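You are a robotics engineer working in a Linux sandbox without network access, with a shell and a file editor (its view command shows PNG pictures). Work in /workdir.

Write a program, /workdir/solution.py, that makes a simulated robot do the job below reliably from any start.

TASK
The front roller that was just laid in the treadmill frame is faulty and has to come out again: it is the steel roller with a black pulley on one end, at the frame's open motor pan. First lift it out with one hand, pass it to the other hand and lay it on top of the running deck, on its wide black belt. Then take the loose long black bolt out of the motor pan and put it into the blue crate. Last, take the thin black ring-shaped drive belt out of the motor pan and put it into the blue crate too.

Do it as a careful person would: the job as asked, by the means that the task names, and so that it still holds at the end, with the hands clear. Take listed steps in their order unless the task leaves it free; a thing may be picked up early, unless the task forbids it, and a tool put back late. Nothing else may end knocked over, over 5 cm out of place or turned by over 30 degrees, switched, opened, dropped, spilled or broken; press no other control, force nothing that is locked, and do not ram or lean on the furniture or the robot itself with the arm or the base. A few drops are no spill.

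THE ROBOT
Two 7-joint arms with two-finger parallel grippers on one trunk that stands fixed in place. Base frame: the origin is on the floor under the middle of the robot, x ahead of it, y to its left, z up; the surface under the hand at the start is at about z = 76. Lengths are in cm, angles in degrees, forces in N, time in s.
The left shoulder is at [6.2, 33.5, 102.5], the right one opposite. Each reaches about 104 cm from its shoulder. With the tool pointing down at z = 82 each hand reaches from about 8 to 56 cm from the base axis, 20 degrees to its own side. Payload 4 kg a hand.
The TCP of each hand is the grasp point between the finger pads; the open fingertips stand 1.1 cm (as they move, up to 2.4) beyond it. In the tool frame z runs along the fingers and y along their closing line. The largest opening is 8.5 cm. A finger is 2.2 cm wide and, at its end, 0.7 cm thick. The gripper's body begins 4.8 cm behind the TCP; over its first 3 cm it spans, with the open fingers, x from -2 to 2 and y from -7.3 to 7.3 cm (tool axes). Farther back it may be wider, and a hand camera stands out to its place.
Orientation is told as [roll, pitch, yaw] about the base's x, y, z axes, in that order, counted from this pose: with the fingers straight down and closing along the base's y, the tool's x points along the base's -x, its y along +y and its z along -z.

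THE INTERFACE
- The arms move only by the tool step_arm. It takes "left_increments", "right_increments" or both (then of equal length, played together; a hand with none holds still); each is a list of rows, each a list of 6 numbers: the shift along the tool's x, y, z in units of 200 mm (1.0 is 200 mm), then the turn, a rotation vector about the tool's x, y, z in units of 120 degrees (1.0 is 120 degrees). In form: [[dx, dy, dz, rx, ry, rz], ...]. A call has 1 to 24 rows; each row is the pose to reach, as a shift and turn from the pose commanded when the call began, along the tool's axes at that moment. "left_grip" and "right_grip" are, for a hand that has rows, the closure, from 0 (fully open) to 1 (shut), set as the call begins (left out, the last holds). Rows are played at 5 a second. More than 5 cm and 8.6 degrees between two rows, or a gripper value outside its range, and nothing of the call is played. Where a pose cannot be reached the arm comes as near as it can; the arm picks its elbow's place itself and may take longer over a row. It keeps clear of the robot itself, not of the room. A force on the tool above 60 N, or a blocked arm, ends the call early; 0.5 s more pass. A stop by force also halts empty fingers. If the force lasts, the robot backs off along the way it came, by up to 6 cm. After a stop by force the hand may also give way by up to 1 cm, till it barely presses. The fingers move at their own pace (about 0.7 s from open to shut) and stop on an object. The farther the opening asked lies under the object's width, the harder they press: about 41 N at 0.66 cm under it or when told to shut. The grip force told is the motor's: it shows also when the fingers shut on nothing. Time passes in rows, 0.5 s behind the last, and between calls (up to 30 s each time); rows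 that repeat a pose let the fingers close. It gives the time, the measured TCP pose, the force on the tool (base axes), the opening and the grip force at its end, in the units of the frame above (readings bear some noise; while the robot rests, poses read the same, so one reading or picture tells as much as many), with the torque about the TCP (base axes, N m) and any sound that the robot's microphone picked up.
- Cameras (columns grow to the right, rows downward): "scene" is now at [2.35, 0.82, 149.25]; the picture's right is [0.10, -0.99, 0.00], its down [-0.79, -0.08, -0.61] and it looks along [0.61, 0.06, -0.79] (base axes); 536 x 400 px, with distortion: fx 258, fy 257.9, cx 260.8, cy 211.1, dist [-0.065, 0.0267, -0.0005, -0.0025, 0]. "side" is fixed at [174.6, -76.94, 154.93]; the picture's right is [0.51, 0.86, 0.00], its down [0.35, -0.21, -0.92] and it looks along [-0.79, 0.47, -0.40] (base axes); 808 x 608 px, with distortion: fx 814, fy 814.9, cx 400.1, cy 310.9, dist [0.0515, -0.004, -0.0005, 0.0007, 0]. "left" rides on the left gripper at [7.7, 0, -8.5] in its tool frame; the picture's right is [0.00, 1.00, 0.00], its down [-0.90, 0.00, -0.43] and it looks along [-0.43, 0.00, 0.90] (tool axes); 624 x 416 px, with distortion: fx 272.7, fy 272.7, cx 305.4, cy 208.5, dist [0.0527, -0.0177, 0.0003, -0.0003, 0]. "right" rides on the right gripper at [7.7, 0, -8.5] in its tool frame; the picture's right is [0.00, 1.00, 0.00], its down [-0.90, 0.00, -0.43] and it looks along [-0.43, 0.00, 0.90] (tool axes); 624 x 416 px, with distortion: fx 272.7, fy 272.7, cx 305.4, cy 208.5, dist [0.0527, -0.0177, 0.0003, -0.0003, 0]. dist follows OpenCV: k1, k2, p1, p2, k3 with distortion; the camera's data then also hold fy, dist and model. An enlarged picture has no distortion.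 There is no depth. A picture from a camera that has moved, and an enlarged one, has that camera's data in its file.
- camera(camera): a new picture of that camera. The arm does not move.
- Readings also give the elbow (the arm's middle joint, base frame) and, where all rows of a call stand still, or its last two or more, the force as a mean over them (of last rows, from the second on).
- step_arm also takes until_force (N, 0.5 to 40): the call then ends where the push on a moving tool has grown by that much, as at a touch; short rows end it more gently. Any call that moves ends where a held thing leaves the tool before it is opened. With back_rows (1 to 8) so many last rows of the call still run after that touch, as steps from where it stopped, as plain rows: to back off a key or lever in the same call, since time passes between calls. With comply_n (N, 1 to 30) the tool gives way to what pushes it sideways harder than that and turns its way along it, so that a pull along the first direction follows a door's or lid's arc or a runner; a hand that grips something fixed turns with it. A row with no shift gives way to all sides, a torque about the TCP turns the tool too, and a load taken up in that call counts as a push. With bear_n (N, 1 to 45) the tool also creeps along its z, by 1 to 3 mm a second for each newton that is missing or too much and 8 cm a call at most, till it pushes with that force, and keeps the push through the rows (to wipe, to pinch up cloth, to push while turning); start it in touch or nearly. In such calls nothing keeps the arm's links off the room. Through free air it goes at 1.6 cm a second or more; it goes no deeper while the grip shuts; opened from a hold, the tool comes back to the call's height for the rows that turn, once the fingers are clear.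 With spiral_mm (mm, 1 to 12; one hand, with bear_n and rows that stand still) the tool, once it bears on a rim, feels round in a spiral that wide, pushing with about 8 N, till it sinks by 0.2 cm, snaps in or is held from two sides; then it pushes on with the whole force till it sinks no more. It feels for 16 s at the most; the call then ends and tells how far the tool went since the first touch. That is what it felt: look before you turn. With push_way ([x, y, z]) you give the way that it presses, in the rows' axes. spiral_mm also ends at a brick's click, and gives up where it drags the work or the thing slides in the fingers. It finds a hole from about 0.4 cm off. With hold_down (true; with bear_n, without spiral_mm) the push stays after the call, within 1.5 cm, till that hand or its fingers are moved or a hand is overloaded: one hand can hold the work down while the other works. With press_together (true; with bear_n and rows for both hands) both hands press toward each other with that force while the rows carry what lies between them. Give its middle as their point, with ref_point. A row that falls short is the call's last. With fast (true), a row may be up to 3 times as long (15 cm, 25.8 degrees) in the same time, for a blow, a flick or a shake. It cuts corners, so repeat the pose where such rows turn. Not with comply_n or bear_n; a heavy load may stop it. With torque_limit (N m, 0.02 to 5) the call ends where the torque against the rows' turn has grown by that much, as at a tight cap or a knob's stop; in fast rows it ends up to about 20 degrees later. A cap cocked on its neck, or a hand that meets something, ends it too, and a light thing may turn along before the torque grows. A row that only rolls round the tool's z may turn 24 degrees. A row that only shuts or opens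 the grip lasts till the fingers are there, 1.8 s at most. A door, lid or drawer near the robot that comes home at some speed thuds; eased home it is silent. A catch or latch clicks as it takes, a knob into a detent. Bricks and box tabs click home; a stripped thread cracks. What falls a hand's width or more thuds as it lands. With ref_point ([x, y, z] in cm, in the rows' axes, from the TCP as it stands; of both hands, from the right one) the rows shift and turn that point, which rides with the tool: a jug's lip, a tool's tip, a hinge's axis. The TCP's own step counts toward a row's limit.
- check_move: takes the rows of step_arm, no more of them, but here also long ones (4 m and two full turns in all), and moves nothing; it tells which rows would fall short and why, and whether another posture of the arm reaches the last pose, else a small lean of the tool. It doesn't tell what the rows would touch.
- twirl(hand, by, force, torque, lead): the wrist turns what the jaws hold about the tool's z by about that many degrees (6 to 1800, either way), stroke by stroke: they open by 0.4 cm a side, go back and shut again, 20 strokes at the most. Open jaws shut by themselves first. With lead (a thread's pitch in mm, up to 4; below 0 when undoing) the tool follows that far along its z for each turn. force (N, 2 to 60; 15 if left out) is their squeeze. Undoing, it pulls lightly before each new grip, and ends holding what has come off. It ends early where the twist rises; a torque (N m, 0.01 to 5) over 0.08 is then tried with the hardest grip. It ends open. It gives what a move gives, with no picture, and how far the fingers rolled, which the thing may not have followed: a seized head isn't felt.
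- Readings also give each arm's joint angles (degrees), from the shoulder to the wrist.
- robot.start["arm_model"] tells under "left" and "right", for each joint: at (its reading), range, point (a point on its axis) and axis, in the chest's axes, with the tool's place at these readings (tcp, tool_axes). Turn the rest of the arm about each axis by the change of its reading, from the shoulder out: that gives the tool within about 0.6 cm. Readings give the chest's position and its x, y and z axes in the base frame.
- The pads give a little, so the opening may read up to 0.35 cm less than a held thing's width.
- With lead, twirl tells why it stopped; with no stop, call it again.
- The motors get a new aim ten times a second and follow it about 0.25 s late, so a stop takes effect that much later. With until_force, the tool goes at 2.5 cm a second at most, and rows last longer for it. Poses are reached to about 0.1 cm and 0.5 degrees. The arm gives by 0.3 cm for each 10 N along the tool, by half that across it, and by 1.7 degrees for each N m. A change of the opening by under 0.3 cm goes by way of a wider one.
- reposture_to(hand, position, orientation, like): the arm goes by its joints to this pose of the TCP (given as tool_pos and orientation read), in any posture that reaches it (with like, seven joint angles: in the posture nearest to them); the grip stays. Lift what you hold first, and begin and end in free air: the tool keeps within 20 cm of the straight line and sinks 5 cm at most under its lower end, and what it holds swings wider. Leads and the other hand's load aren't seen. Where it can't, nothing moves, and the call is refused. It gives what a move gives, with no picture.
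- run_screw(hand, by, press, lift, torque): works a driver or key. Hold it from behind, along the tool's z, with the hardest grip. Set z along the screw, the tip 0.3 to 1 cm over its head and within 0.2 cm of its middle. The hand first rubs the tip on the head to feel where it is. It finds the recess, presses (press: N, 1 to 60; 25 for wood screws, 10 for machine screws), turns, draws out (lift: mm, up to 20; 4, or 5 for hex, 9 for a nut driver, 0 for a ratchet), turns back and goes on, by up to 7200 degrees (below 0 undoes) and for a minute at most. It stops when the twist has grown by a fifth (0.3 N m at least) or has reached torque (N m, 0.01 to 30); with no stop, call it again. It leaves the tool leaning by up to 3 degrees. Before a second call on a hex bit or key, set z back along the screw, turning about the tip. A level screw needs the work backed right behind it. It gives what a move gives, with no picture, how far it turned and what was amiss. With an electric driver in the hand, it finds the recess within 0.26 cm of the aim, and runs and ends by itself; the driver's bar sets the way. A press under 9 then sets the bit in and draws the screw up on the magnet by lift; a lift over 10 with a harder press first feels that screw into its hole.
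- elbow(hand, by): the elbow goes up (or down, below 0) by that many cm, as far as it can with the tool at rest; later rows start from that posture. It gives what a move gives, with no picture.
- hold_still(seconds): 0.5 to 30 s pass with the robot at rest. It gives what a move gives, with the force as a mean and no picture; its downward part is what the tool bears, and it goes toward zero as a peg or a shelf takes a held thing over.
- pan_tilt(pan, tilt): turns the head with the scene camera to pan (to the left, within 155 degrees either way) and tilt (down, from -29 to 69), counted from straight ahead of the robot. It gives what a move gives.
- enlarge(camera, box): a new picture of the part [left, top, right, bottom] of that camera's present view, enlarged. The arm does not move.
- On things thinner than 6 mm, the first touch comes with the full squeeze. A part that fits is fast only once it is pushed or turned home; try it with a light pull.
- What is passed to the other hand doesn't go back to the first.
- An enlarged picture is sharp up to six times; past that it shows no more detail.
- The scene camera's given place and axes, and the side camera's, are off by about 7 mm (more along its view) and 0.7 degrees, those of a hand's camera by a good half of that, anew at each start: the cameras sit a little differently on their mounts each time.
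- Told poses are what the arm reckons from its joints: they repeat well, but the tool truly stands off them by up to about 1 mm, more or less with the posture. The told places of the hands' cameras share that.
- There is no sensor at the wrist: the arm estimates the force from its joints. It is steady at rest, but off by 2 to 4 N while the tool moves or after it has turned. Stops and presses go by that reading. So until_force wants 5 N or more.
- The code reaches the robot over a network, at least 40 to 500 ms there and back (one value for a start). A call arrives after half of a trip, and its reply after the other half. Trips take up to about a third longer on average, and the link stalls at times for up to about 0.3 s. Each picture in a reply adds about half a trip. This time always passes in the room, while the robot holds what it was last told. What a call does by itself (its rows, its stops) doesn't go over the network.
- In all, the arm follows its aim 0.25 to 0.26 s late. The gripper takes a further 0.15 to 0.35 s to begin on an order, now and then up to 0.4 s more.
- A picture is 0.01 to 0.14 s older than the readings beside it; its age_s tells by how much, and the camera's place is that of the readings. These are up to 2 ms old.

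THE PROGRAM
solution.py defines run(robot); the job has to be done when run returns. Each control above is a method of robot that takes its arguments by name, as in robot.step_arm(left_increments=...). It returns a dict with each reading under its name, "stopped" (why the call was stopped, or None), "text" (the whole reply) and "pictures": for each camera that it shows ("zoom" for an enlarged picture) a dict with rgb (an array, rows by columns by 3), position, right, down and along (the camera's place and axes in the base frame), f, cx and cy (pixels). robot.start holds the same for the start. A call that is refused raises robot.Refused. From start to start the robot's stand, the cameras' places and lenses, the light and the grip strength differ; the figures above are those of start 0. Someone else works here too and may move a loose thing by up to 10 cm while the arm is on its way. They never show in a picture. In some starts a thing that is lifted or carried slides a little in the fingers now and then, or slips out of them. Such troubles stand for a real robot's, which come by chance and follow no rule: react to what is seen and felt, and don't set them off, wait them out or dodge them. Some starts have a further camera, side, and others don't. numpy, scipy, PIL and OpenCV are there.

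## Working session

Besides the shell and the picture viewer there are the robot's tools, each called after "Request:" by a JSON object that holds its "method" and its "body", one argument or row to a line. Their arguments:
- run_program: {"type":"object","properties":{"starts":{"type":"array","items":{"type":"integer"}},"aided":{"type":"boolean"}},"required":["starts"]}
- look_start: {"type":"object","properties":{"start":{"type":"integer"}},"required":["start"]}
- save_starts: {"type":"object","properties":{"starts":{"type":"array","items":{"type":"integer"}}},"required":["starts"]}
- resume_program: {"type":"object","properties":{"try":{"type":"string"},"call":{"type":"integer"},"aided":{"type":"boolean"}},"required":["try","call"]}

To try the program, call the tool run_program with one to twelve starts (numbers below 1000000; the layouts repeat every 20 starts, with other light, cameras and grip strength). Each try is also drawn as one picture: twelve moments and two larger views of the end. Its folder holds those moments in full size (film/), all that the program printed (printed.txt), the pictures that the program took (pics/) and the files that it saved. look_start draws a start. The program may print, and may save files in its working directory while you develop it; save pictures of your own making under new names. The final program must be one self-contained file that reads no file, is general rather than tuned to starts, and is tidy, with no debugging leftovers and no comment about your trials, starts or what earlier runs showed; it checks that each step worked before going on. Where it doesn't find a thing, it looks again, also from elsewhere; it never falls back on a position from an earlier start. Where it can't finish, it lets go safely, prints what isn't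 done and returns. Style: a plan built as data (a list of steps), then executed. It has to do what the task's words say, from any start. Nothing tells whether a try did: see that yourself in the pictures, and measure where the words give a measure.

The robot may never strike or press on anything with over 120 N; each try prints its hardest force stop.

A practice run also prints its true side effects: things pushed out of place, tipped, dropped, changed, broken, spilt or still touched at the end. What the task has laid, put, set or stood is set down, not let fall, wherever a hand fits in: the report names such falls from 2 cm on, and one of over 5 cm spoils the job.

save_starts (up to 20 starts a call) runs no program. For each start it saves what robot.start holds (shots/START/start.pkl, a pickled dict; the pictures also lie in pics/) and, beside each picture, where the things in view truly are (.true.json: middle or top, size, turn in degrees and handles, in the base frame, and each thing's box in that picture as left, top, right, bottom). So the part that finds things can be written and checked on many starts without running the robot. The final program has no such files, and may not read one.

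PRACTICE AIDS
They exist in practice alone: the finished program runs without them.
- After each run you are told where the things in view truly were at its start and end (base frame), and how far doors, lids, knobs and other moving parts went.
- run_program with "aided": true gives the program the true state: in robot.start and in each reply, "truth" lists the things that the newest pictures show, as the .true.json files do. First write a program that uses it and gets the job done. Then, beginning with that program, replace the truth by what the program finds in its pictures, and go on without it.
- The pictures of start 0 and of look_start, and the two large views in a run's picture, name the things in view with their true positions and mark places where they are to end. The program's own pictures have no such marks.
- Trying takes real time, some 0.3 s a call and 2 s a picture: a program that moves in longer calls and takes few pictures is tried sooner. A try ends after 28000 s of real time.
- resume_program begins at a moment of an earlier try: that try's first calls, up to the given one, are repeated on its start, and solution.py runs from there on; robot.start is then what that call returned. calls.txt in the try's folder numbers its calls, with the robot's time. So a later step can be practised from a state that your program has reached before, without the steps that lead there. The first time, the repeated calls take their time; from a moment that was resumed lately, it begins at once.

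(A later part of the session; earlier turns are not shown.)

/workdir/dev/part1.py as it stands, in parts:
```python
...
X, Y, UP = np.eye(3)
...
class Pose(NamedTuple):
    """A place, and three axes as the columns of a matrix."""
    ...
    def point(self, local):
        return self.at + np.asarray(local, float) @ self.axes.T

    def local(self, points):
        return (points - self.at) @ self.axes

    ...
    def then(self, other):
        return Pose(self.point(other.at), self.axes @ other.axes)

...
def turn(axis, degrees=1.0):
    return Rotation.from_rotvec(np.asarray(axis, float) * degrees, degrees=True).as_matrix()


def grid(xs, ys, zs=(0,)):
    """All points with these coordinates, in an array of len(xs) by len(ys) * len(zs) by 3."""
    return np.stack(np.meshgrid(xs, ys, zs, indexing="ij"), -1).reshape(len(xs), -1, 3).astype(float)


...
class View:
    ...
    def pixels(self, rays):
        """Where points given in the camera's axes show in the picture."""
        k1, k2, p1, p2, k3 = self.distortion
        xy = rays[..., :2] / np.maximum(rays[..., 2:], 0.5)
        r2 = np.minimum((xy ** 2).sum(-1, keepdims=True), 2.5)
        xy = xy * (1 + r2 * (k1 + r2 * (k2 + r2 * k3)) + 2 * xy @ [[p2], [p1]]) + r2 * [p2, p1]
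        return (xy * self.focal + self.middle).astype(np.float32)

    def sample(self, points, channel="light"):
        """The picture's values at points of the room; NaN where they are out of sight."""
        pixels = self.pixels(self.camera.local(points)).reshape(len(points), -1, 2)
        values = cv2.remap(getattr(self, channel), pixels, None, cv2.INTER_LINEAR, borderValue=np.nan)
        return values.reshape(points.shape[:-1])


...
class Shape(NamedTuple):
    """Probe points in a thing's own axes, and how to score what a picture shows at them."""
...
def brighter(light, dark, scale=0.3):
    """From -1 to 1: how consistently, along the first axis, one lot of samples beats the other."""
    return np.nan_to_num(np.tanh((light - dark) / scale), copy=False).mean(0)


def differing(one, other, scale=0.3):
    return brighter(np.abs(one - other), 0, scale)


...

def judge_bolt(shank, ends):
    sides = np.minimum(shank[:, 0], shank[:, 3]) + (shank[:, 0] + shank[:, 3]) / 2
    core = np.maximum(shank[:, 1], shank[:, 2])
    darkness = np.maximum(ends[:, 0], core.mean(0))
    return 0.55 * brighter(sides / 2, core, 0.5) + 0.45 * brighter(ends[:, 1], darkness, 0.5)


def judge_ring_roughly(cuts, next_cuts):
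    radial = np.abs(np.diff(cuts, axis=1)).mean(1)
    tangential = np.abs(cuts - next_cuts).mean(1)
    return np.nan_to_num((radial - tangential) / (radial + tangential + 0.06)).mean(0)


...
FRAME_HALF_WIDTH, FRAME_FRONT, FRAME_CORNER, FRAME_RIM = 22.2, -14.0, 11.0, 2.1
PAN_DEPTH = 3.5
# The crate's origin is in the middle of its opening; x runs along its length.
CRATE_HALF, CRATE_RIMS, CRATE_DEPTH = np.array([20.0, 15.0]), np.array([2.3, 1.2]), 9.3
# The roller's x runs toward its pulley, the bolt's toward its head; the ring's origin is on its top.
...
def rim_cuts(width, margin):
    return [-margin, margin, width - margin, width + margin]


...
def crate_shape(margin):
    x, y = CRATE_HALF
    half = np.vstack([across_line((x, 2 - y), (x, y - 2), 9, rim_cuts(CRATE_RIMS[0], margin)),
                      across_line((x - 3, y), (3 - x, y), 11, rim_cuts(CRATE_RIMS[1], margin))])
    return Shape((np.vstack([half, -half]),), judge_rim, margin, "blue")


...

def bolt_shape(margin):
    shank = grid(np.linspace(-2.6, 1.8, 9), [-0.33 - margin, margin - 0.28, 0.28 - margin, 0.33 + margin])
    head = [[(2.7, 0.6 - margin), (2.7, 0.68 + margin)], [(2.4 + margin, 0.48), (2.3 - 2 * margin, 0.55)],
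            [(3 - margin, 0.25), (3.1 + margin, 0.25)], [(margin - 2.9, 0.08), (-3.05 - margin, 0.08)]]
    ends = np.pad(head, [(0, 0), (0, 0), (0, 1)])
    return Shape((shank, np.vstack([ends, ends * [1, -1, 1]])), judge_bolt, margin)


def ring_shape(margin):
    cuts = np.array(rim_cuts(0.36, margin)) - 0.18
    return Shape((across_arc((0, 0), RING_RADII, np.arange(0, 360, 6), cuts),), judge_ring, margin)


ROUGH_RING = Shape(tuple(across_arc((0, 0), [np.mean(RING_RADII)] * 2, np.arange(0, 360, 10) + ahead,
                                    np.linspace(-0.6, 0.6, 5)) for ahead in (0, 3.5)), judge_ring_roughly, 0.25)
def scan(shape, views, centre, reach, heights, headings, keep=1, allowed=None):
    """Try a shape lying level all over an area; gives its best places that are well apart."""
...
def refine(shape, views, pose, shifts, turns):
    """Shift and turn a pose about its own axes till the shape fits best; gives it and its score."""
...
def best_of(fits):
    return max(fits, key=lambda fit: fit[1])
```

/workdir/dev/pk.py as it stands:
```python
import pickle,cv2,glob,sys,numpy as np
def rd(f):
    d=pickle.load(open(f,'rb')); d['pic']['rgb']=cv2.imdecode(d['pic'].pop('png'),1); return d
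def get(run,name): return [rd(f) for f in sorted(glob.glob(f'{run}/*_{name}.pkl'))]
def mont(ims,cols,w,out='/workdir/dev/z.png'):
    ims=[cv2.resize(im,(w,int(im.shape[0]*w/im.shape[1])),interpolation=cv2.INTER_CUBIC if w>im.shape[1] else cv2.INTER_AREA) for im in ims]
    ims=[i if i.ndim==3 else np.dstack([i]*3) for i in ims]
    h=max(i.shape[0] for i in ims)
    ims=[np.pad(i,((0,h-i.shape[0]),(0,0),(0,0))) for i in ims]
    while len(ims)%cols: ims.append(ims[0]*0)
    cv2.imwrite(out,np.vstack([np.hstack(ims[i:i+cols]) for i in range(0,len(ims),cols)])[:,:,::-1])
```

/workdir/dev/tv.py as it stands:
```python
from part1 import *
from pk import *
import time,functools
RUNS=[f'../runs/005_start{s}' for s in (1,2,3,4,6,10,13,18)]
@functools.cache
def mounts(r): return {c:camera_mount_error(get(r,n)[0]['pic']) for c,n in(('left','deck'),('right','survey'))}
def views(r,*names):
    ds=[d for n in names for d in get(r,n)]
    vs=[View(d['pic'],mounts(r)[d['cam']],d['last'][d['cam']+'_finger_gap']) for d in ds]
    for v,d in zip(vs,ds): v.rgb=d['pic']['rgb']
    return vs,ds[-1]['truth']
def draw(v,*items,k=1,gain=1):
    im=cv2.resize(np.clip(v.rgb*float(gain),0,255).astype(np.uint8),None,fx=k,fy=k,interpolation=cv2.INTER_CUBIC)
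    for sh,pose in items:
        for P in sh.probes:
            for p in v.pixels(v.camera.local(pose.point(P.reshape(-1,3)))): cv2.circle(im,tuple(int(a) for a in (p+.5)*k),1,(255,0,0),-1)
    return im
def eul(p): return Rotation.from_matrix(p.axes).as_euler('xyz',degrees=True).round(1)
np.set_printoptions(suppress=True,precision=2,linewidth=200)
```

View /workdir/dev/z.png

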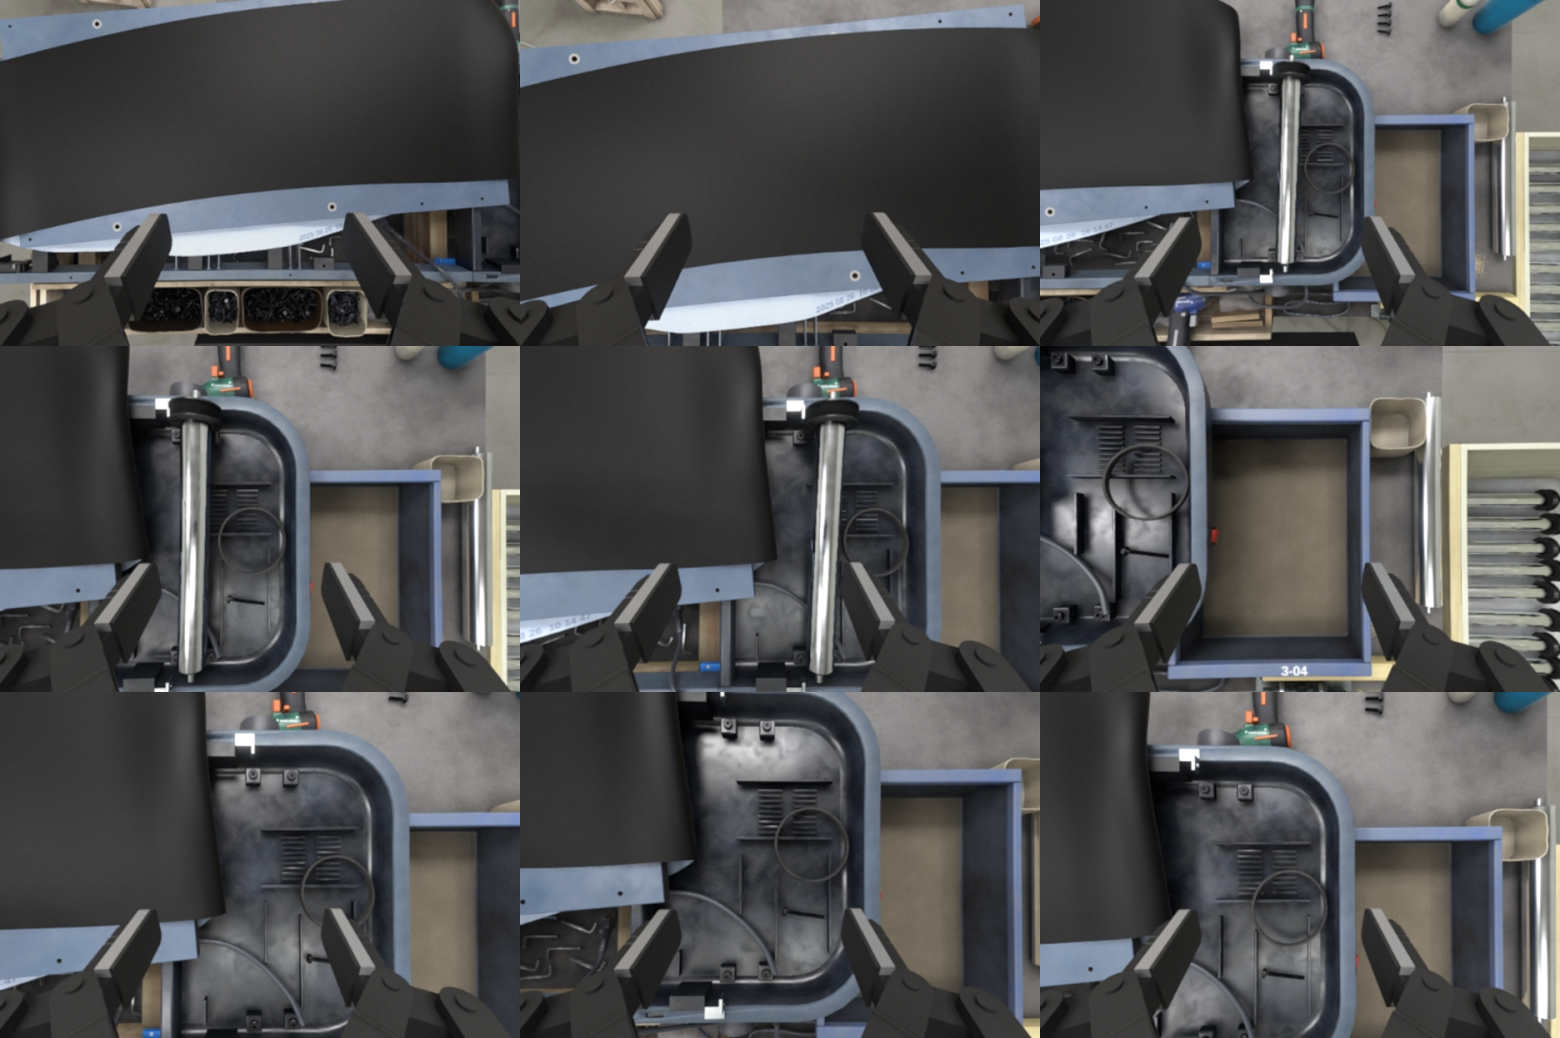

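```bash
cd /workdir/dev; cat > t3.py <<'EOF'
from tv import *
import sys
def frame_of(T): 
    S=np.array(T['running deck']['centre'])-[68.3,35,91.2]
    return Pose(np.array([57.5,-25.35,89.95])+S,np.eye(3)),S
def rim_distance(frame,pts):
    l=frame.local(pts)
    q=np.stack([np.abs(l[...,0])-(FRAME_HALF_WIDTH-FRAME_CORNER), FRAME_FRONT+FRAME_CORNER-l[...,1]],-1)
    return np.linalg.norm(np.maximum(q,0),axis=-1)+np.minimum(q.max(-1),0)-FRAME_CORNER
if __name__=='__main__':
  ims=[]
  for r in RUNS:
    for it in (0,1):
        t=time.time(); vs,T=views(r,f'pan{it}'); fr,S=frame_of(T)
        inpan=lambda p:(rim_distance(fr,p)<-3)&(fr.local(p)[...,1]<14)
        c=scan(bolt_shape(.25),vs,fr.at,(20,14),fr.at[2]+np.array([-2.7,-1.6]),range(0,360,8),keep=5,allowed=inpan)
        fs=[refine(bolt_shape(.17),vs,p,[.4,.25,.5],[0,5,4]) for p in c]; b,s=best_of(fs)
        tr=np.array(T['roller bolt']['centre'])
        print(r[-7:],it,'bolt',b.at-tr,eul(b),T['roller bolt']['yaw'],T['roller bolt']['tilt'],np.array([f[1] for f in fs]),[int(np.linalg.norm(f[0].at-tr)) for f in fs],round(time.time()-t,1)); t=time.time()
        c=scan(ROUGH_RING,vs,fr.at,(20,14),fr.at[2]+np.array([-2,-.8]),[0],keep=3,allowed=inpan)
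        fs=[refine(ring_shape(.15),vs,refine(ROUGH_RING,vs,p,[.4,.4,.7],[6,6,0])[0],[.2,.2,.4],[3,3,60]) for p in c]; b,s=best_of(fs)
        tr=np.array(T['drive belt']['centre'])
        print('      ring',b.at-tr,eul(b),T['drive belt']['yaw'],T['drive belt']['tilt'],np.array([f[1] for f in fs]),[int(np.linalg.norm(f[0].at-tr)) for f in fs],round(time.time()-t,1))
EOF
python3 t3.py
```

```text
_start1 0 bolt [-0.03  0.21  0.05] [-0.  -2.8 81.5] 0.0 86 [0.62 0.59 0.62 0.57 0.42] [18, 19, 0, 18, 11] 2.5
      ring [-0.02 -0.08 -0.09] [ -4.1  11.9 -93.6] -90.0 9 [0.49 0.27 0.27] [0, 12, 12] 4.0
_start1 1 bolt [3.71 4.12 0.46] [-0.   0.6 93.1] -57.0 86 [0.62 0.58 0.56 0.47 0.41] [5, 9, 8, 0, 20] 1.6
      ring [-0.17  0.18 -0.06] [  1.5   0.9 -16.1] -81.0 6 [0.47 0.26 0.27] [0, 12, 12] 4.1
_start2 0 bolt [18.27 -0.5   0.63] [-0.2  4.8 91.1] 0.0 86 [0.54 0.56 0.51 0.53 0.46] [18, 18, 18, 0, 11] 2.1
      ring [ 0.06 -0.16 -0.23] [  4.9 -11.7  62.4] -90.0 9 [0.47 0.27 0.21] [0, 12, 12] 3.6
_start2 1 bolt [21.37  2.45 -0.02] [ 0.1  1.9 91.1] 13.0 75 [0.58 0.53 0.58 0.46 0.43] [21, 21, 21, 14, 14] 1.4
      ring [ 0.25  0.05 -0.51] [ 0.2 10.9 11. ] -113.0 9 [0.38 0.26 0.21] [0, 12, 13] 4.1
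_start3 0 bolt [ 0.1   0.39 -0.08] [-0.  -1.6 81.9] 0.0 86 [0.7  0.6  0.56 0.52 0.46] [0, 19, 18, 18, 11] 2.2
      ring [ 0.08  0.09 -0.15] [  4.9 -11.   72.8] -90.0 9 [0.52 0.27 0.22] [0, 12, 4] 3.9
_start3 1 bolt [20.98 -8.85  0.17] [-0.   0.4 93.5] 98.0 80 [0.6  0.58 0.58 0.54 0.42] [22, 21, 0, 21, 19] 1.2
      ring [-0.05  0.2  -0.34] [ 5.5 -6.3 21.9] -89.0 9 [0.48 0.27 0.26] [0, 12, 12] 3.4
_start4 0 bolt [-0.15  0.27 -0.07] [-0.  -3.8 81.2] 0.0 86 [0.7  0.52 0.46 0.48 0.47] [0, 18, 18, 18, 18] 1.7
      ring [-0.22 -0.07 -0.34] [  5.9 -11.5  63.7] -90.0 9 [0.52 0.27 0.22] [0, 12, 4] 3.8
_start4 1 bolt [ 7.15  2.57 -1.22] [  0.3   9.7 -91.9] -91.0 106 [0.58 0.51 0.52 0.48 0.42] [7, 7, 7, 1, 13] 1.4
      ring [-0.24 -0.   -0.6 ] [  -7.4   11.7 -114. ] -94.0 8 [0.53 0.26 0.2 ] [0, 11, 12] 3.2
_start6 0 bolt [-0.15  0.38 -0.23] [-0. -1. 82.] 0.0 86 [0.67 0.53 0.59 0.53 0.43] [0, 19, 18, 18, 9] 1.7
      ring [-0.14  0.15  0.35] [  1.9  13.  -42.1] -90.0 9 [0.47 0.27 0.23] [0, 12, 4] 3.5
_start6 1 bolt [-0.04  0.21 -0.33] [ 1.5 19.9 64.8] 64.0 105 [0.61 0.78 0.56 0.55 0.41] [14, 0, 14, 7, 6] 1.6
      ring [ 0.03  0.24 -0.26] [ 0.  18.2 59.8] 147.0 9 [0.59 0.27 0.2 ] [0, 11, 12] 4.4
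start10 0 bolt [18.27  2.8   0.44] [  0.3  -8.4 -91.7] 0.0 86 [0.44 0.43 0.41 0.44 0.31] [18, 18, 12, 18, 10] 2.7
      ring [-0.12 -0.04 -0.36] [ 6.7 -7.3 30.7] -90.0 9 [0.42 0.26 0.22] [0, 12, 12] 3.5
start10 1 bolt [19.85  6.36  0.51] [  0.4   9.1 -91.1] 136.0 86 [0.45 0.41 0.42 0.42 0.35] [20, 19, 20, 13, 12] 1.4
      ring [-0.01 -0.1  -0.19] [  6.5 -11.9  66.5] -85.0 9 [0.47 0.25 0.19] [0, 11, 12] 4.0
start13 0 bolt [18.27  6.01  0.53] [  0.1   1.6 -92. ] 0.0 86 [0.58 0.58 0.55 0.48 0.42] [19, 18, 18, 11, 1] 1.7
      ring [ 0.08 -0.38 -0.18] [  3.9 -11.   70. ] -90.0 9 [0.5  0.27 0.27] [0, 12, 12] 3.3
start13 1 bolt [ 0.05 -0.4  -0.47] [ 0.  -1.  76.2] -6.0 86 [0.76 0.6  0.62 0.56 0.44] [0, 12, 7, 9, 9] 1.3
      ring [-0.02 -0.27 -0.51] [ 2.5 -7.4 25.9] -88.0 9 [0.48 0.27 0.28] [0, 12, 12] 3.5
start18 0 bolt [-0.1  -0.03 -0.05] [-0.  -1.2 81.9] 0.0 86 [0.68 0.63 0.56 0.58 0.34] [0, 18, 18, 18, 6] 1.6
      ring [-0.3  -0.13 -0.27] [ 4.4 -6.9 27.7] -90.0 9 [0.45 0.26 0.21] [0, 12, 4] 4.3
start18 1 bolt [23.29  5.08  0.57] [ -0.1   2.4 -92.4] -43.0 86 [0.6  0.6  0.55 0.47 0.36] [23, 23, 23, 16, 6] 1.2
      ring [-0.09 -0.28 -0.15] [  4.2 -11.2  78.7] -91.0 9 [0.46 0.26 0.21] [0, 12, 12] 3.8
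```

```bash
cd /workdir/dev; cat > t4.py <<'EOF'
from t3 import *
ims=[]
for r in RUNS:
    for it in (0,1):
        vs,T=views(r,f'pan{it}',f'bolt{it}'); tr=np.array(T['roller bolt']['centre'])
        if it==0 and r not in RUNS[1:2]+RUNS[5:6]: continue
        P=grid(np.arange(5,-5,-.0625),np.arange(5,-5,-.0625))+tr
        for v in vs:
            m=v.sample(P); m=np.nan_to_num((m-np.nanmedian(m))*90+140); ims.append(np.clip(m,0,255).astype(np.uint8))
mont(ims,10,160)
EOF
python3 t4.py
```

```text
(no output)
```

View /workdir/dev/z.png

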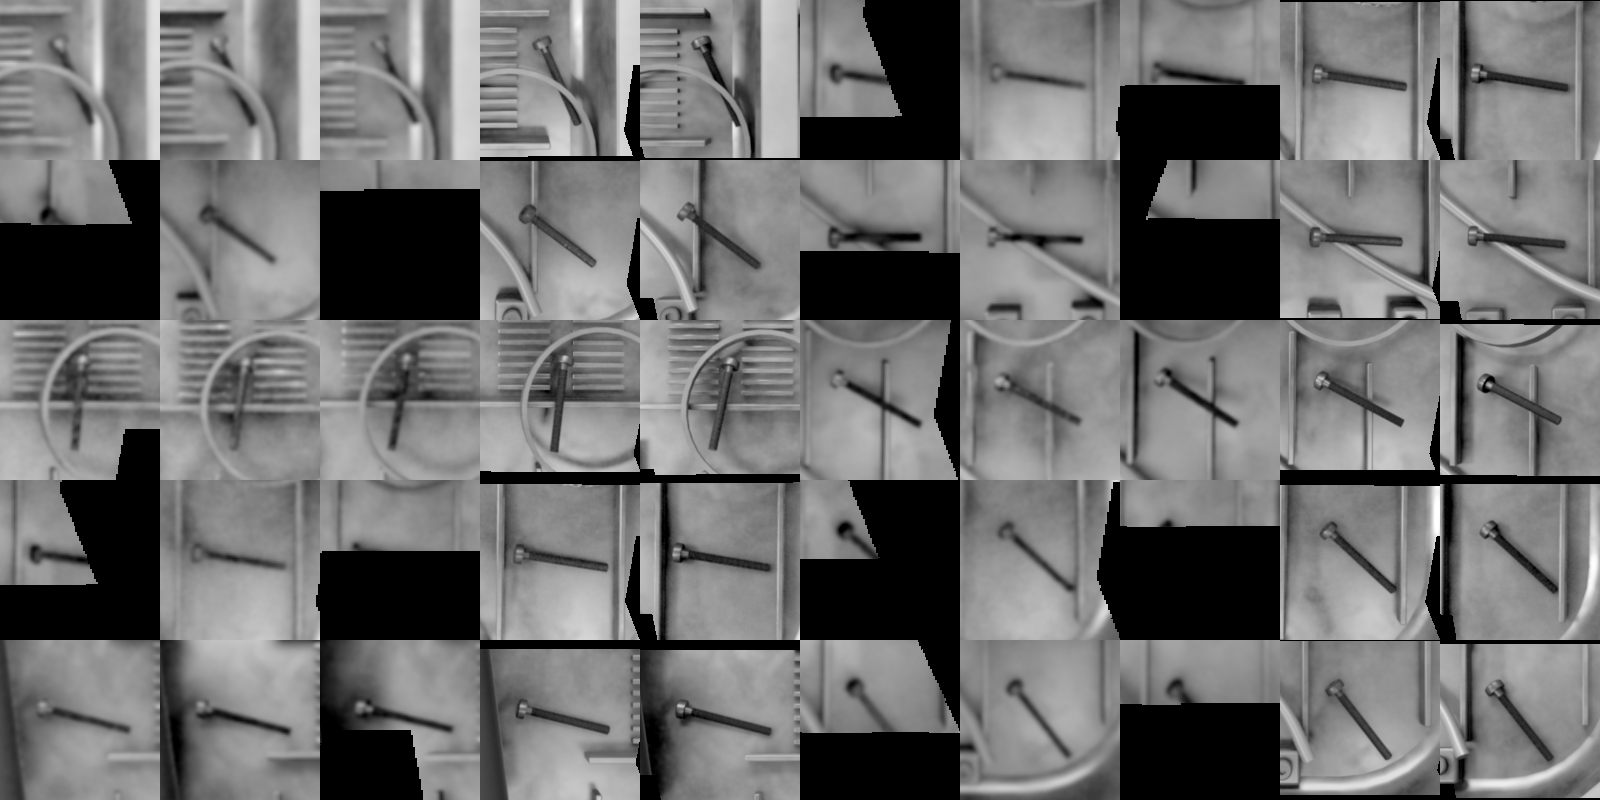

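```bash
cd /workdir/dev; python3 - <<'EOF'
import re
s=open('part1.py').read()
old=s[s.index('def judge_bolt'):s.index('def judge_ring_roughly')]
new='''def dark_line(cuts):
    beside_a, edge_a, edge_b, beside_b = cuts.swapaxes(0, 1)
    beside = (2 * np.minimum(beside_a, beside_b) + beside_a + beside_b) / 4
    return brighter(beside, np.maximum(edge_a, edge_b), 0.5)


def judge_bolt(shank, past_tip, past_head, tip, head):
    """A dark line that, unlike the pan's ribs, goes on past neither end."""
    goes_on = np.maximum(dark_line(past_tip), dark_line(past_head)).clip(0)
    core = shank[:, 1:3].mean((0, 1))
    ends = np.minimum(brighter(tip[:, 1], np.maximum(tip[:, 0], core), 0.5), brighter(past_head[:, 1], core, 0.5))
    return 0.65 * (dark_line(shank) - 0.7 * goes_on) + 0.2 * ends + 0.15 * differing(head[:, 0], head[:, 1])


'''
s=s.replace(old,new)
old=s[s.index('def bolt_shape'):s.index('def ring_shape')]
new='''def bolt_shape(margin):
    cuts = [-0.33 - margin, margin - 0.28, 0.28 - margin, 0.33 + margin]
    lines = [grid(xs, cuts) for xs in (np.linspace(-2.6, 2, 10), (-3.5, -4, -4.5), (3.5, 4, 4.5))]
    tip = grid([margin - 2.9, -3.05 - margin], [-0.08, 0.08]).swapaxes(0, 1)
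    head = grid([2.55, 2.8], [0.6 - margin, 0.68 + margin])
    return Shape((*lines, tip, np.vstack([head, head * [1, -1, 1]])), judge_bolt, margin)


def running_belt_shape(margin):
    cuts = np.array(rim_cuts(2 * BELT_HALF_WIDTH, margin)) - BELT_HALF_WIDTH
    return Shape((grid(np.linspace(-24, 24, 13), cuts),), dark_line, margin)


'''
s=s.replace(old,new)
s=s.replace("PAN_DEPTH = 3.5\n","PAN_DEPTH = 3.5\nBELT_HALF_WIDTH = 16.5\n")
open('part1.py','w').write(s)
EOF
cat > t5.py <<'EOF'
from t3 import *
for r in RUNS:
    for it in (0,1):
        t=time.time(); vs,T=views(r,f'pan{it}'); fr,S=frame_of(T)
        inpan=lambda p:(rim_distance(fr,p)<-3)&(fr.local(p)[...,1]<14)
        c=scan(bolt_shape(.25),vs,fr.at,(20,14),fr.at[2]+np.array([-2.7,-1.6]),range(0,360,8),keep=5,allowed=inpan)
        fs=[refine(bolt_shape(.17),vs,p,[.4,.25,.5],[0,5,4]) for p in c]; b,s=best_of(fs)
        tr=np.array(T['roller bolt']['centre'])
        print(r[-7:],it,'bolt',b.at-tr,eul(b),T['roller bolt']['yaw'],T['roller bolt']['tilt'],np.array([f[1] for f in fs]),[int(np.linalg.norm(f[0].at-tr)) for f in fs],round(time.time()-t,1)); t=time.time()
        zs,_=views(r,f'bolt{it}')
        c=scan(bolt_shape(.25),zs,tr,(3,3),fr.at[2]+np.array([-2.7,-1.6]),range(0,360,8),keep=2)
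        fs=[refine(bolt_shape(.1),zs,refine(bolt_shape(.2),zs,p.then(Pose(np.array([-.7*k,0,0]),turn(UP,180*k))),[.4,.25,.5],[0,8,4])[0],[.15,.1,.3],[0,4,2]) for p in c for k in (0,1)]; b,s=best_of(fs)
        print('       zoom',b.at-tr,eul(b),np.array([f[1] for f in fs]),round(time.time()-t,1),zs[0].light.shape,zs[0].focal)
EOF
python3 t5.py
```

```text
_start1 0 bolt [-0.05  0.14  0.02] [-0.  -4.9 80.7] 0.0 86 [0.73 0.56 0.64 0.67 0.66] [0, 18, 18, 19, 18] 3.1
       zoom [-0.2  -0.14 -0.52] [-0.1 -5.  81.4] [0.87 0.83 0.77 0.53] 1.1 (414, 624) [956. 956.]
_start1 1 bolt [ 3.7  10.93  0.19] [  0.1   2.8 -93.8] -57.0 86 [0.54 0.67 0.65 0.48 0.48] [5, 11, 8, 0, 20] 2.3
       zoom [-1.88 -1.84  1.52] [ -1.1 -25.8  12.2] [0.3  0.33 0.41 0.35] 1.1 (414, 624) [956. 956.]
_start2 0 bolt [ 0.    0.16 -0.5 ] [-0.  -2.2 81.3] 0.0 86 [0.63 0.48 0.59 0.64 0.55] [19, 18, 18, 0, 11] 2.9
       zoom [-0.02 -0.08 -0.27] [ 0.  -4.5 80.9] [0.87 0.81 0.87 0.55] 1.2 (414, 624) [963.7 963.7]
_start2 1 bolt [21.41  3.76 -0.28] [  0.    1.4 -93.7] 13.0 75 [0.67 0.5  0.58 0.61 0.41] [21, 21, 14, 21, 14] 2.3
       zoom [ 0.11 -0.08  0.15] [  0.2 -11.1  51.9] [0.85 0.64 0.37 0.49] 1.2 (414, 624) [963. 963.]
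_start3 0 bolt [ 0.09  0.3  -0.1 ] [-0.  -4.1 81.2] 0.0 86 [0.82 0.67 0.5  0.59 0.66] [0, 19, 18, 18, 11] 2.9
       zoom [-0.05  0.21 -0.36] [-0.1 -5.1 81.3] [0.87 0.82 0.41 0.53] 0.9 (414, 624) [956. 956.]
_start3 1 bolt [20.97 -2.04 -0.06] [  0.1   4.7 -92.8] 98.0 80 [0.66 0.53 0.6  0.61 0.62] [21, 22, 0, 21, 15] 1.9
       zoom [ 0.    0.19 -0.2 ] [ 0.3 -8.8 84.8] [0.87 0.7  0.38 0.41] 1.0 (414, 624) [963.5 963.5]
_start4 0 bolt [-0.19  0.19 -0.17] [-0.  -5.  80.9] 0.0 86 [0.8  0.61 0.6  0.58 0.55] [0, 19, 18, 11, 17] 2.7
       zoom [-0.25  0.   -0.35] [-0.2 -4.5 81.3] [0.88 0.83 0.86 0.58] 1.0 (414, 624) [963. 963.]
_start4 1 bolt [ 7.14  3.44 -1.2 ] [  0.2   6.9 -92.6] -91.0 106 [0.64 0.61 0.59 0.45 0.47] [8, 7, 1, 8, 13] 1.9
       zoom [-0.16 -0.01 -0.4 ] [ 1.  12.3 -9. ] [0.6  0.41 0.23 0.21] 1.2 (414, 624) [956. 956.]
_start6 0 bolt [-0.14  0.23 -0.18] [-0.  -5.3 80.6] 0.0 86 [0.78 0.65 0.55 0.61 0.6 ] [0, 19, 18, 11, 18] 2.9
       zoom [-0.12 -0.08 -0.29] [  1.2 -10.7  80.8] [0.86 0.83 0.86 0.77] 1.1 (414, 624) [963.5 963.5]
_start6 1 bolt [-0.05  0.19 -0.33] [ 1.6 20.9 64.7] 64.0 105 [0.88 0.6  0.6  0.63 0.49] [0, 14, 13, 14, 6] 2.2
       zoom [-0.06 -0.   -0.45] [-0.1 14.5 63.4] [0.84 0.71 0.72 0.36] 1.1 (414, 624) [963.7 963.7]
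start10 0 bolt [11.24  0.43  0.6 ] [  0.1   4.2 -94.3] 0.0 86 [0.46 0.39 0.39 0.5  0.48] [18, 10, 18, 11, 19] 2.9
       zoom [-0.02 -0.32 -0.04] [  1.2 -10.1  80.6] [0.86 0.8  0.86 0.8 ] 1.1 (414, 624) [956. 956.]
start10 1 bolt [12.84  1.14  0.48] [ -0.   -2.1 -93.4] 136.0 86 [0.5  0.42 0.52 0.53 0.43] [21, 11, 20, 12, 19] 2.2
       zoom [ 0.03 -0.05 -0.34] [-0.  -3.  47.3] [0.9  0.85 0.25 0.24] 1.1 (414, 624) [963.7 963.7]
start13 0 bolt [18.22  5.95  0.49] [  0.1   3.1 -93.5] 0.0 86 [0.7  0.48 0.6  0.62 0.49] [19, 18, 18, 0, 30] 2.9
       zoom [-0.06 -0.16 -0.42] [-0.4 -4.4 81.3] [0.82 0.86 0.88 0.53] 1.1 (414, 624) [963. 963.]
start13 1 bolt [-0.1  -1.01 -0.43] [  -0.     3.7 -104.2] -6.0 86 [0.82 0.72 0.53 0.62 0.62] [1, 7, 13, 9, 10] 2.2
       zoom [ 0.02 -0.27 -0.45] [ 0.1 -7.  75.6] [0.83 0.84 0.65 0.44] 1.1 (414, 624) [964.3 964.3]
start18 0 bolt [-0.11 -0.02 -0.11] [-0.  -4.2 81.1] 0.0 86 [0.8  0.66 0.53 0.66 0.52] [0, 19, 18, 18, 11] 2.9
       zoom [-0.22 -0.21 -0.31] [-0.  -4.8 81. ] [0.86 0.81 0.68 0.81] 1.1 (414, 624) [956. 956.]
start18 1 bolt [23.31  5.61  0.37] [  0.    0.8 -93.5] -43.0 86 [0.7  0.62 0.63 0.57 0.54] [23, 23, 23, 16, 0] 2.2
       zoom [-0.17 -0.1  -0.18] [ 0.  -0.4 38. ] [0.94 0.81 0.93 0.26] 1.1 (414, 624) [956. 956.]
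```

```bash
cd /workdir/dev; cat > t6.py <<'EOF'
from t3 import *
def blank(v,pts):
    h=np.zeros(v.light.shape,np.uint8); cv2.fillConvexPoly(h,cv2.convexHull(v.pixels(v.camera.local(pts)).astype(np.int32)),1)
    v.light[h>0]=v.blue[h>0]=np.nan
ims=[]
for r in RUNS:
    t=time.time(); vs,T=views(r,'crate','survey'); fr,S=frame_of(T)
    P=fr.point(grid(np.arange(-30,30,.5),np.arange(-20,20,.5)).reshape(-1,3)); P=P[rim_distance(fr,P)<1]
    for v in vs: blank(v,P)
    for use in (vs[:1],vs[1:],vs):
        c=scan(crate_shape(.6),use,vs[0].camera.at,(25,25),fr.at[2]+np.array([-5,-3.5]),range(-90,90,5),keep=3)
        fs=[refine(crate_shape(.25),use,refine(crate_shape(.5),use,p,[1,1,.7],[0,0,3])[0],[.3,.3,.5],[0,0,1]) for p in c]; cr,s=best_of(fs)
        print(r[-7:],'crate',cr.at-S,eul(cr),np.array([f[1] for f in fs]),round(time.time()-t,1)); t=time.time()
    if len(ims)<2: ims.append(draw(vs[0],(crate_shape(.25),cr),k=2))
    vs,T=views(r,'deck')
    for use in (vs[:1],vs[1:]):
        c=scan(running_belt_shape(1.5),use,fr.point([5,55,0]),(25,1.5),[fr.at[2]+2.65],range(66,115,3))[0]
        b,s=refine(running_belt_shape(1),use,c,[0,1,0],[0,0,2]); print('    belt',b.at-S,eul(b),s)
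    if len(ims)<2: ims.append(draw(vs[1],(running_belt_shape(1),b),k=2))
    for it in (0,1):
        t=time.time(); zs,T=views(r,f'belt{it}'); tr=np.array(T['drive belt']['centre'])
        c=scan(ROUGH_RING,zs,tr,(3,3),fr.at[2]+np.array([-2,-.8]),[0],keep=1)
        a=refine(ROUGH_RING,zs,c[0],[.4,.4,.7],[6,6,0])[0]
        a,s0=refine(ring_shape(.15),zs,a,[.2,.2,.4],[4,4,60]); b,s=refine(ring_shape(.08),zs,a,[.1,.1,.3],[2,2,20])
        print('    ring',b.at-tr,b.axes[:,2],np.degrees(np.arccos(b.axes[2,2])).round(1),T['drive belt']['tilt'],round(b.heading),s0,s,round(time.time()-t,1))
        if len(ims)<6 and it==0: ims+= [draw(z,(ring_shape(.08),b),k=2,gain=2) for z in zs]
mont(ims,2,800)
EOF
python3 t6.py
```

```text
_start1 crate [ 51.02 -47.66  82.86] [ 0.   0.  -0.1] [0.36 0.26 0.2 ] 2.3
_start1 crate [ 49.85 -46.59  85.56] [0.  0.  0.2] [0.38 0.25 0.27] 1.3
_start1 crate [ 49.94 -47.05  84.98] [0.  0.  0.3] [0.33 0.21 0.22] 2.5
    belt [70.85 29.66 92.6 ] [ 0.   0.  96.7] 0.61267805
    belt [70.91 29.66 92.6 ] [ 0.   0.  94.2] 0.47642225
    ring [ 0.02 -0.23 -0.06] [ 0.16 -0.35  0.92] 22.6 9 -41 0.60534406 0.29481232 1.5
    ring [-0.15  0.1  -0.58] [-0.   -0.07  1.  ] 4.0 6 -20 0.61439466 0.33340943 1.3
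_start2 crate [ 50.76 -47.5   84.01] [ 0.   0.  -0.6] [0.33 0.29 0.2 ] 2.0
_start2 crate [ 50.39 -49.27  82.76] [-0.   0.  -0.3] [0.28 0.23 0.23] 1.5
_start2 crate [ 50.   -47.1   85.53] [ 0.   0.  -0.2] [0.28 0.21 0.2 ] 2.7
    belt [70.77 29.65 92.6 ] [ 0.   0.  93.9] 0.5890761
    belt [69.43 28.08 92.6 ] [ 0.   0.  76.1] 0.051956076
    ring [ 0.07 -0.1   0.28] [-0.01 -0.31  0.95] 18.0 9 -100 0.57831806 0.27482444 1.5
    ring [ 0.12 -0.01 -0.38] [ 0.24 -0.09  0.97] 14.7 9 -29 0.57860875 0.2684756 1.5
_start3 crate [ 51.37 -47.71  82.63] [0.  0.  0.1] [0.4  0.25 0.22] 1.6
_start3 crate [ 50.28 -54.76  84.56] [0.  0.  0.9] [0.25 0.27 0.2 ] 1.1
_start3 crate [ 50.14 -46.85  85.19] [0.  0.  0.1] [0.3  0.21 0.17] 1.9
    belt [71.08 28.17 92.6 ] [ 0.   0.  94.6] 0.5157313
    belt [71.06 28.18 92.6 ] [ 0.   0.  95.5] 0.5192309
    ring [ 0.13  0.12 -0.2 ] [ 0.12 -0.27  0.95] 17.4 9 -64 0.6316259 0.24702796 1.2
    ring [ 0.17  0.09 -0.15] [ 0.15 -0.27  0.95] 17.8 9 -42 0.62950337 0.24400598 1.4
_start4 crate [ 50.79 -47.73  82.81] [ 0.   0.  -0.3] [0.38 0.22 0.22] 2.4
_start4 crate [ 49.5  -46.6   85.54] [0.  0.  0.2] [0.36 0.28 0.25] 1.4
_start4 crate [ 49.59 -46.86  85.24] [ 0.  0. -0.] [0.36 0.22 0.21] 2.8
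    belt [71.25 29.68 92.6 ] [ 0.   0.  95.8] 0.5849352
    belt [71.29 28.21 92.6 ] [ 0.   0.  94.1] 0.4876396
    ring [-0.27  0.01 -1.14] [ 0.15 -0.07  0.99] 9.3 9 -34 0.613374 0.35278392 1.3
    ring [-0.18  0.   -0.69] [ 0.17 -0.16  0.97] 13.3 8 -43 0.6293433 0.3386001 1.0
_start6 crate [ 49.84 -46.91  85.52] [-0.   0.  -0.3] [0.5  0.3  0.25] 2.1
_start6 crate [ 49.73 -46.66  85.56] [ 0.   0.  -0.3] [0.32 0.35 0.27] 1.3
_start6 crate [ 49.77 -46.9   85.43] [0. 0. 0.] [0.41 0.26 0.19] 2.4
    belt [70.61 29.64 92.6 ] [ 0.   0.  94.3] 0.6246458
    belt [70.8  29.65 92.6 ] [ 0.   0.  93.6] 0.5396361
    ring [-0.1   0.03 -0.67] [ 0.13 -0.14  0.98] 10.8 9 -41 0.6387323 0.31364435 1.2
    ring [-0.1   0.23 -0.11] [-0.09  0.17  0.98] 11.2 9 -52 0.73776853 0.4873397 1.1
start10 crate [ 51.21 -47.67  82.95] [ 0.   0.  -0.9] [0.33 0.3  0.24] 1.7
start10 crate [ 49.82 -46.46  86.08] [ 0.   0.  -0.6] [0.21 0.25 0.21] 0.9
start10 crate [ 50.4  -47.35  84.16] [ 0.   0.  -0.5] [0.27 0.16 0.21] 1.9
    belt [70.84 28.15 92.6 ] [ 0.  0. 95.] 0.7283304
    belt [70.96 28.16 92.6 ] [ 0.   0.  93.8] 0.4440512
    ring [ 0.06 -0.08 -0.65] [ 0.16 -0.18  0.97] 14.2 9 -46 0.5880424 0.31290126 1.0
    ring [ 0.04 -0.06 -0.68] [ 0.16 -0.17  0.97] 13.3 9 -49 0.59422773 0.30699593 1.1
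start13 crate [ 52.3  -48.95  80.76] [0.  0.  0.2] [0.38 0.22 0.29] 1.9
start13 crate [ 50.96 -56.8   82.79] [0.  0.  0.3] [0.31 0.34 0.25] 1.2
start13 crate [ 50.05 -47.41  85.48] [0.  0.  0.3] [0.3  0.23 0.21] 2.2
    belt [71.2  28.17 92.6 ] [ 0.   0.  95.7] 0.6195947
    belt [71.23 28.2  92.6 ] [ 0.   0.  96.5] 0.4800548
    ring [ 0.12 -0.29 -0.21] [ 0.13 -0.25  0.96] 16.4 9 -43 0.64719594 0.30053398 1.3
    ring [ 0.05 -0.2  -0.73] [ 0.13 -0.14  0.98] 10.9 9 -34 0.61460114 0.32104993 1.3
start18 crate [ 49.84 -47.22  85.07] [-0.   0.   0.1] [0.48 0.25 0.34] 2.0
start18 crate [ 49.71 -47.15  85.51] [0.  0.  0.3] [0.43 0.34 0.43] 1.2
start18 crate [ 49.84 -47.23  85.07] [0.  0.  0.1] [0.42 0.28 0.19] 2.3
    belt [71.   29.68 92.6 ] [ 0.   0.  95.3] 0.50284755
    belt [71.02 28.18 92.6 ] [ 0.   0.  93.9] 0.45401704
    ring [-0.01 -0.32 -0.1 ] [ 0.17 -0.34  0.93] 22.1 9 -45 0.6183183 0.29484725 1.2
    ring [-0.04 -0.16 -0.32] [ 0.14 -0.23  0.96] 15.6 9 -38 0.60924757 0.24309361 1.2
```

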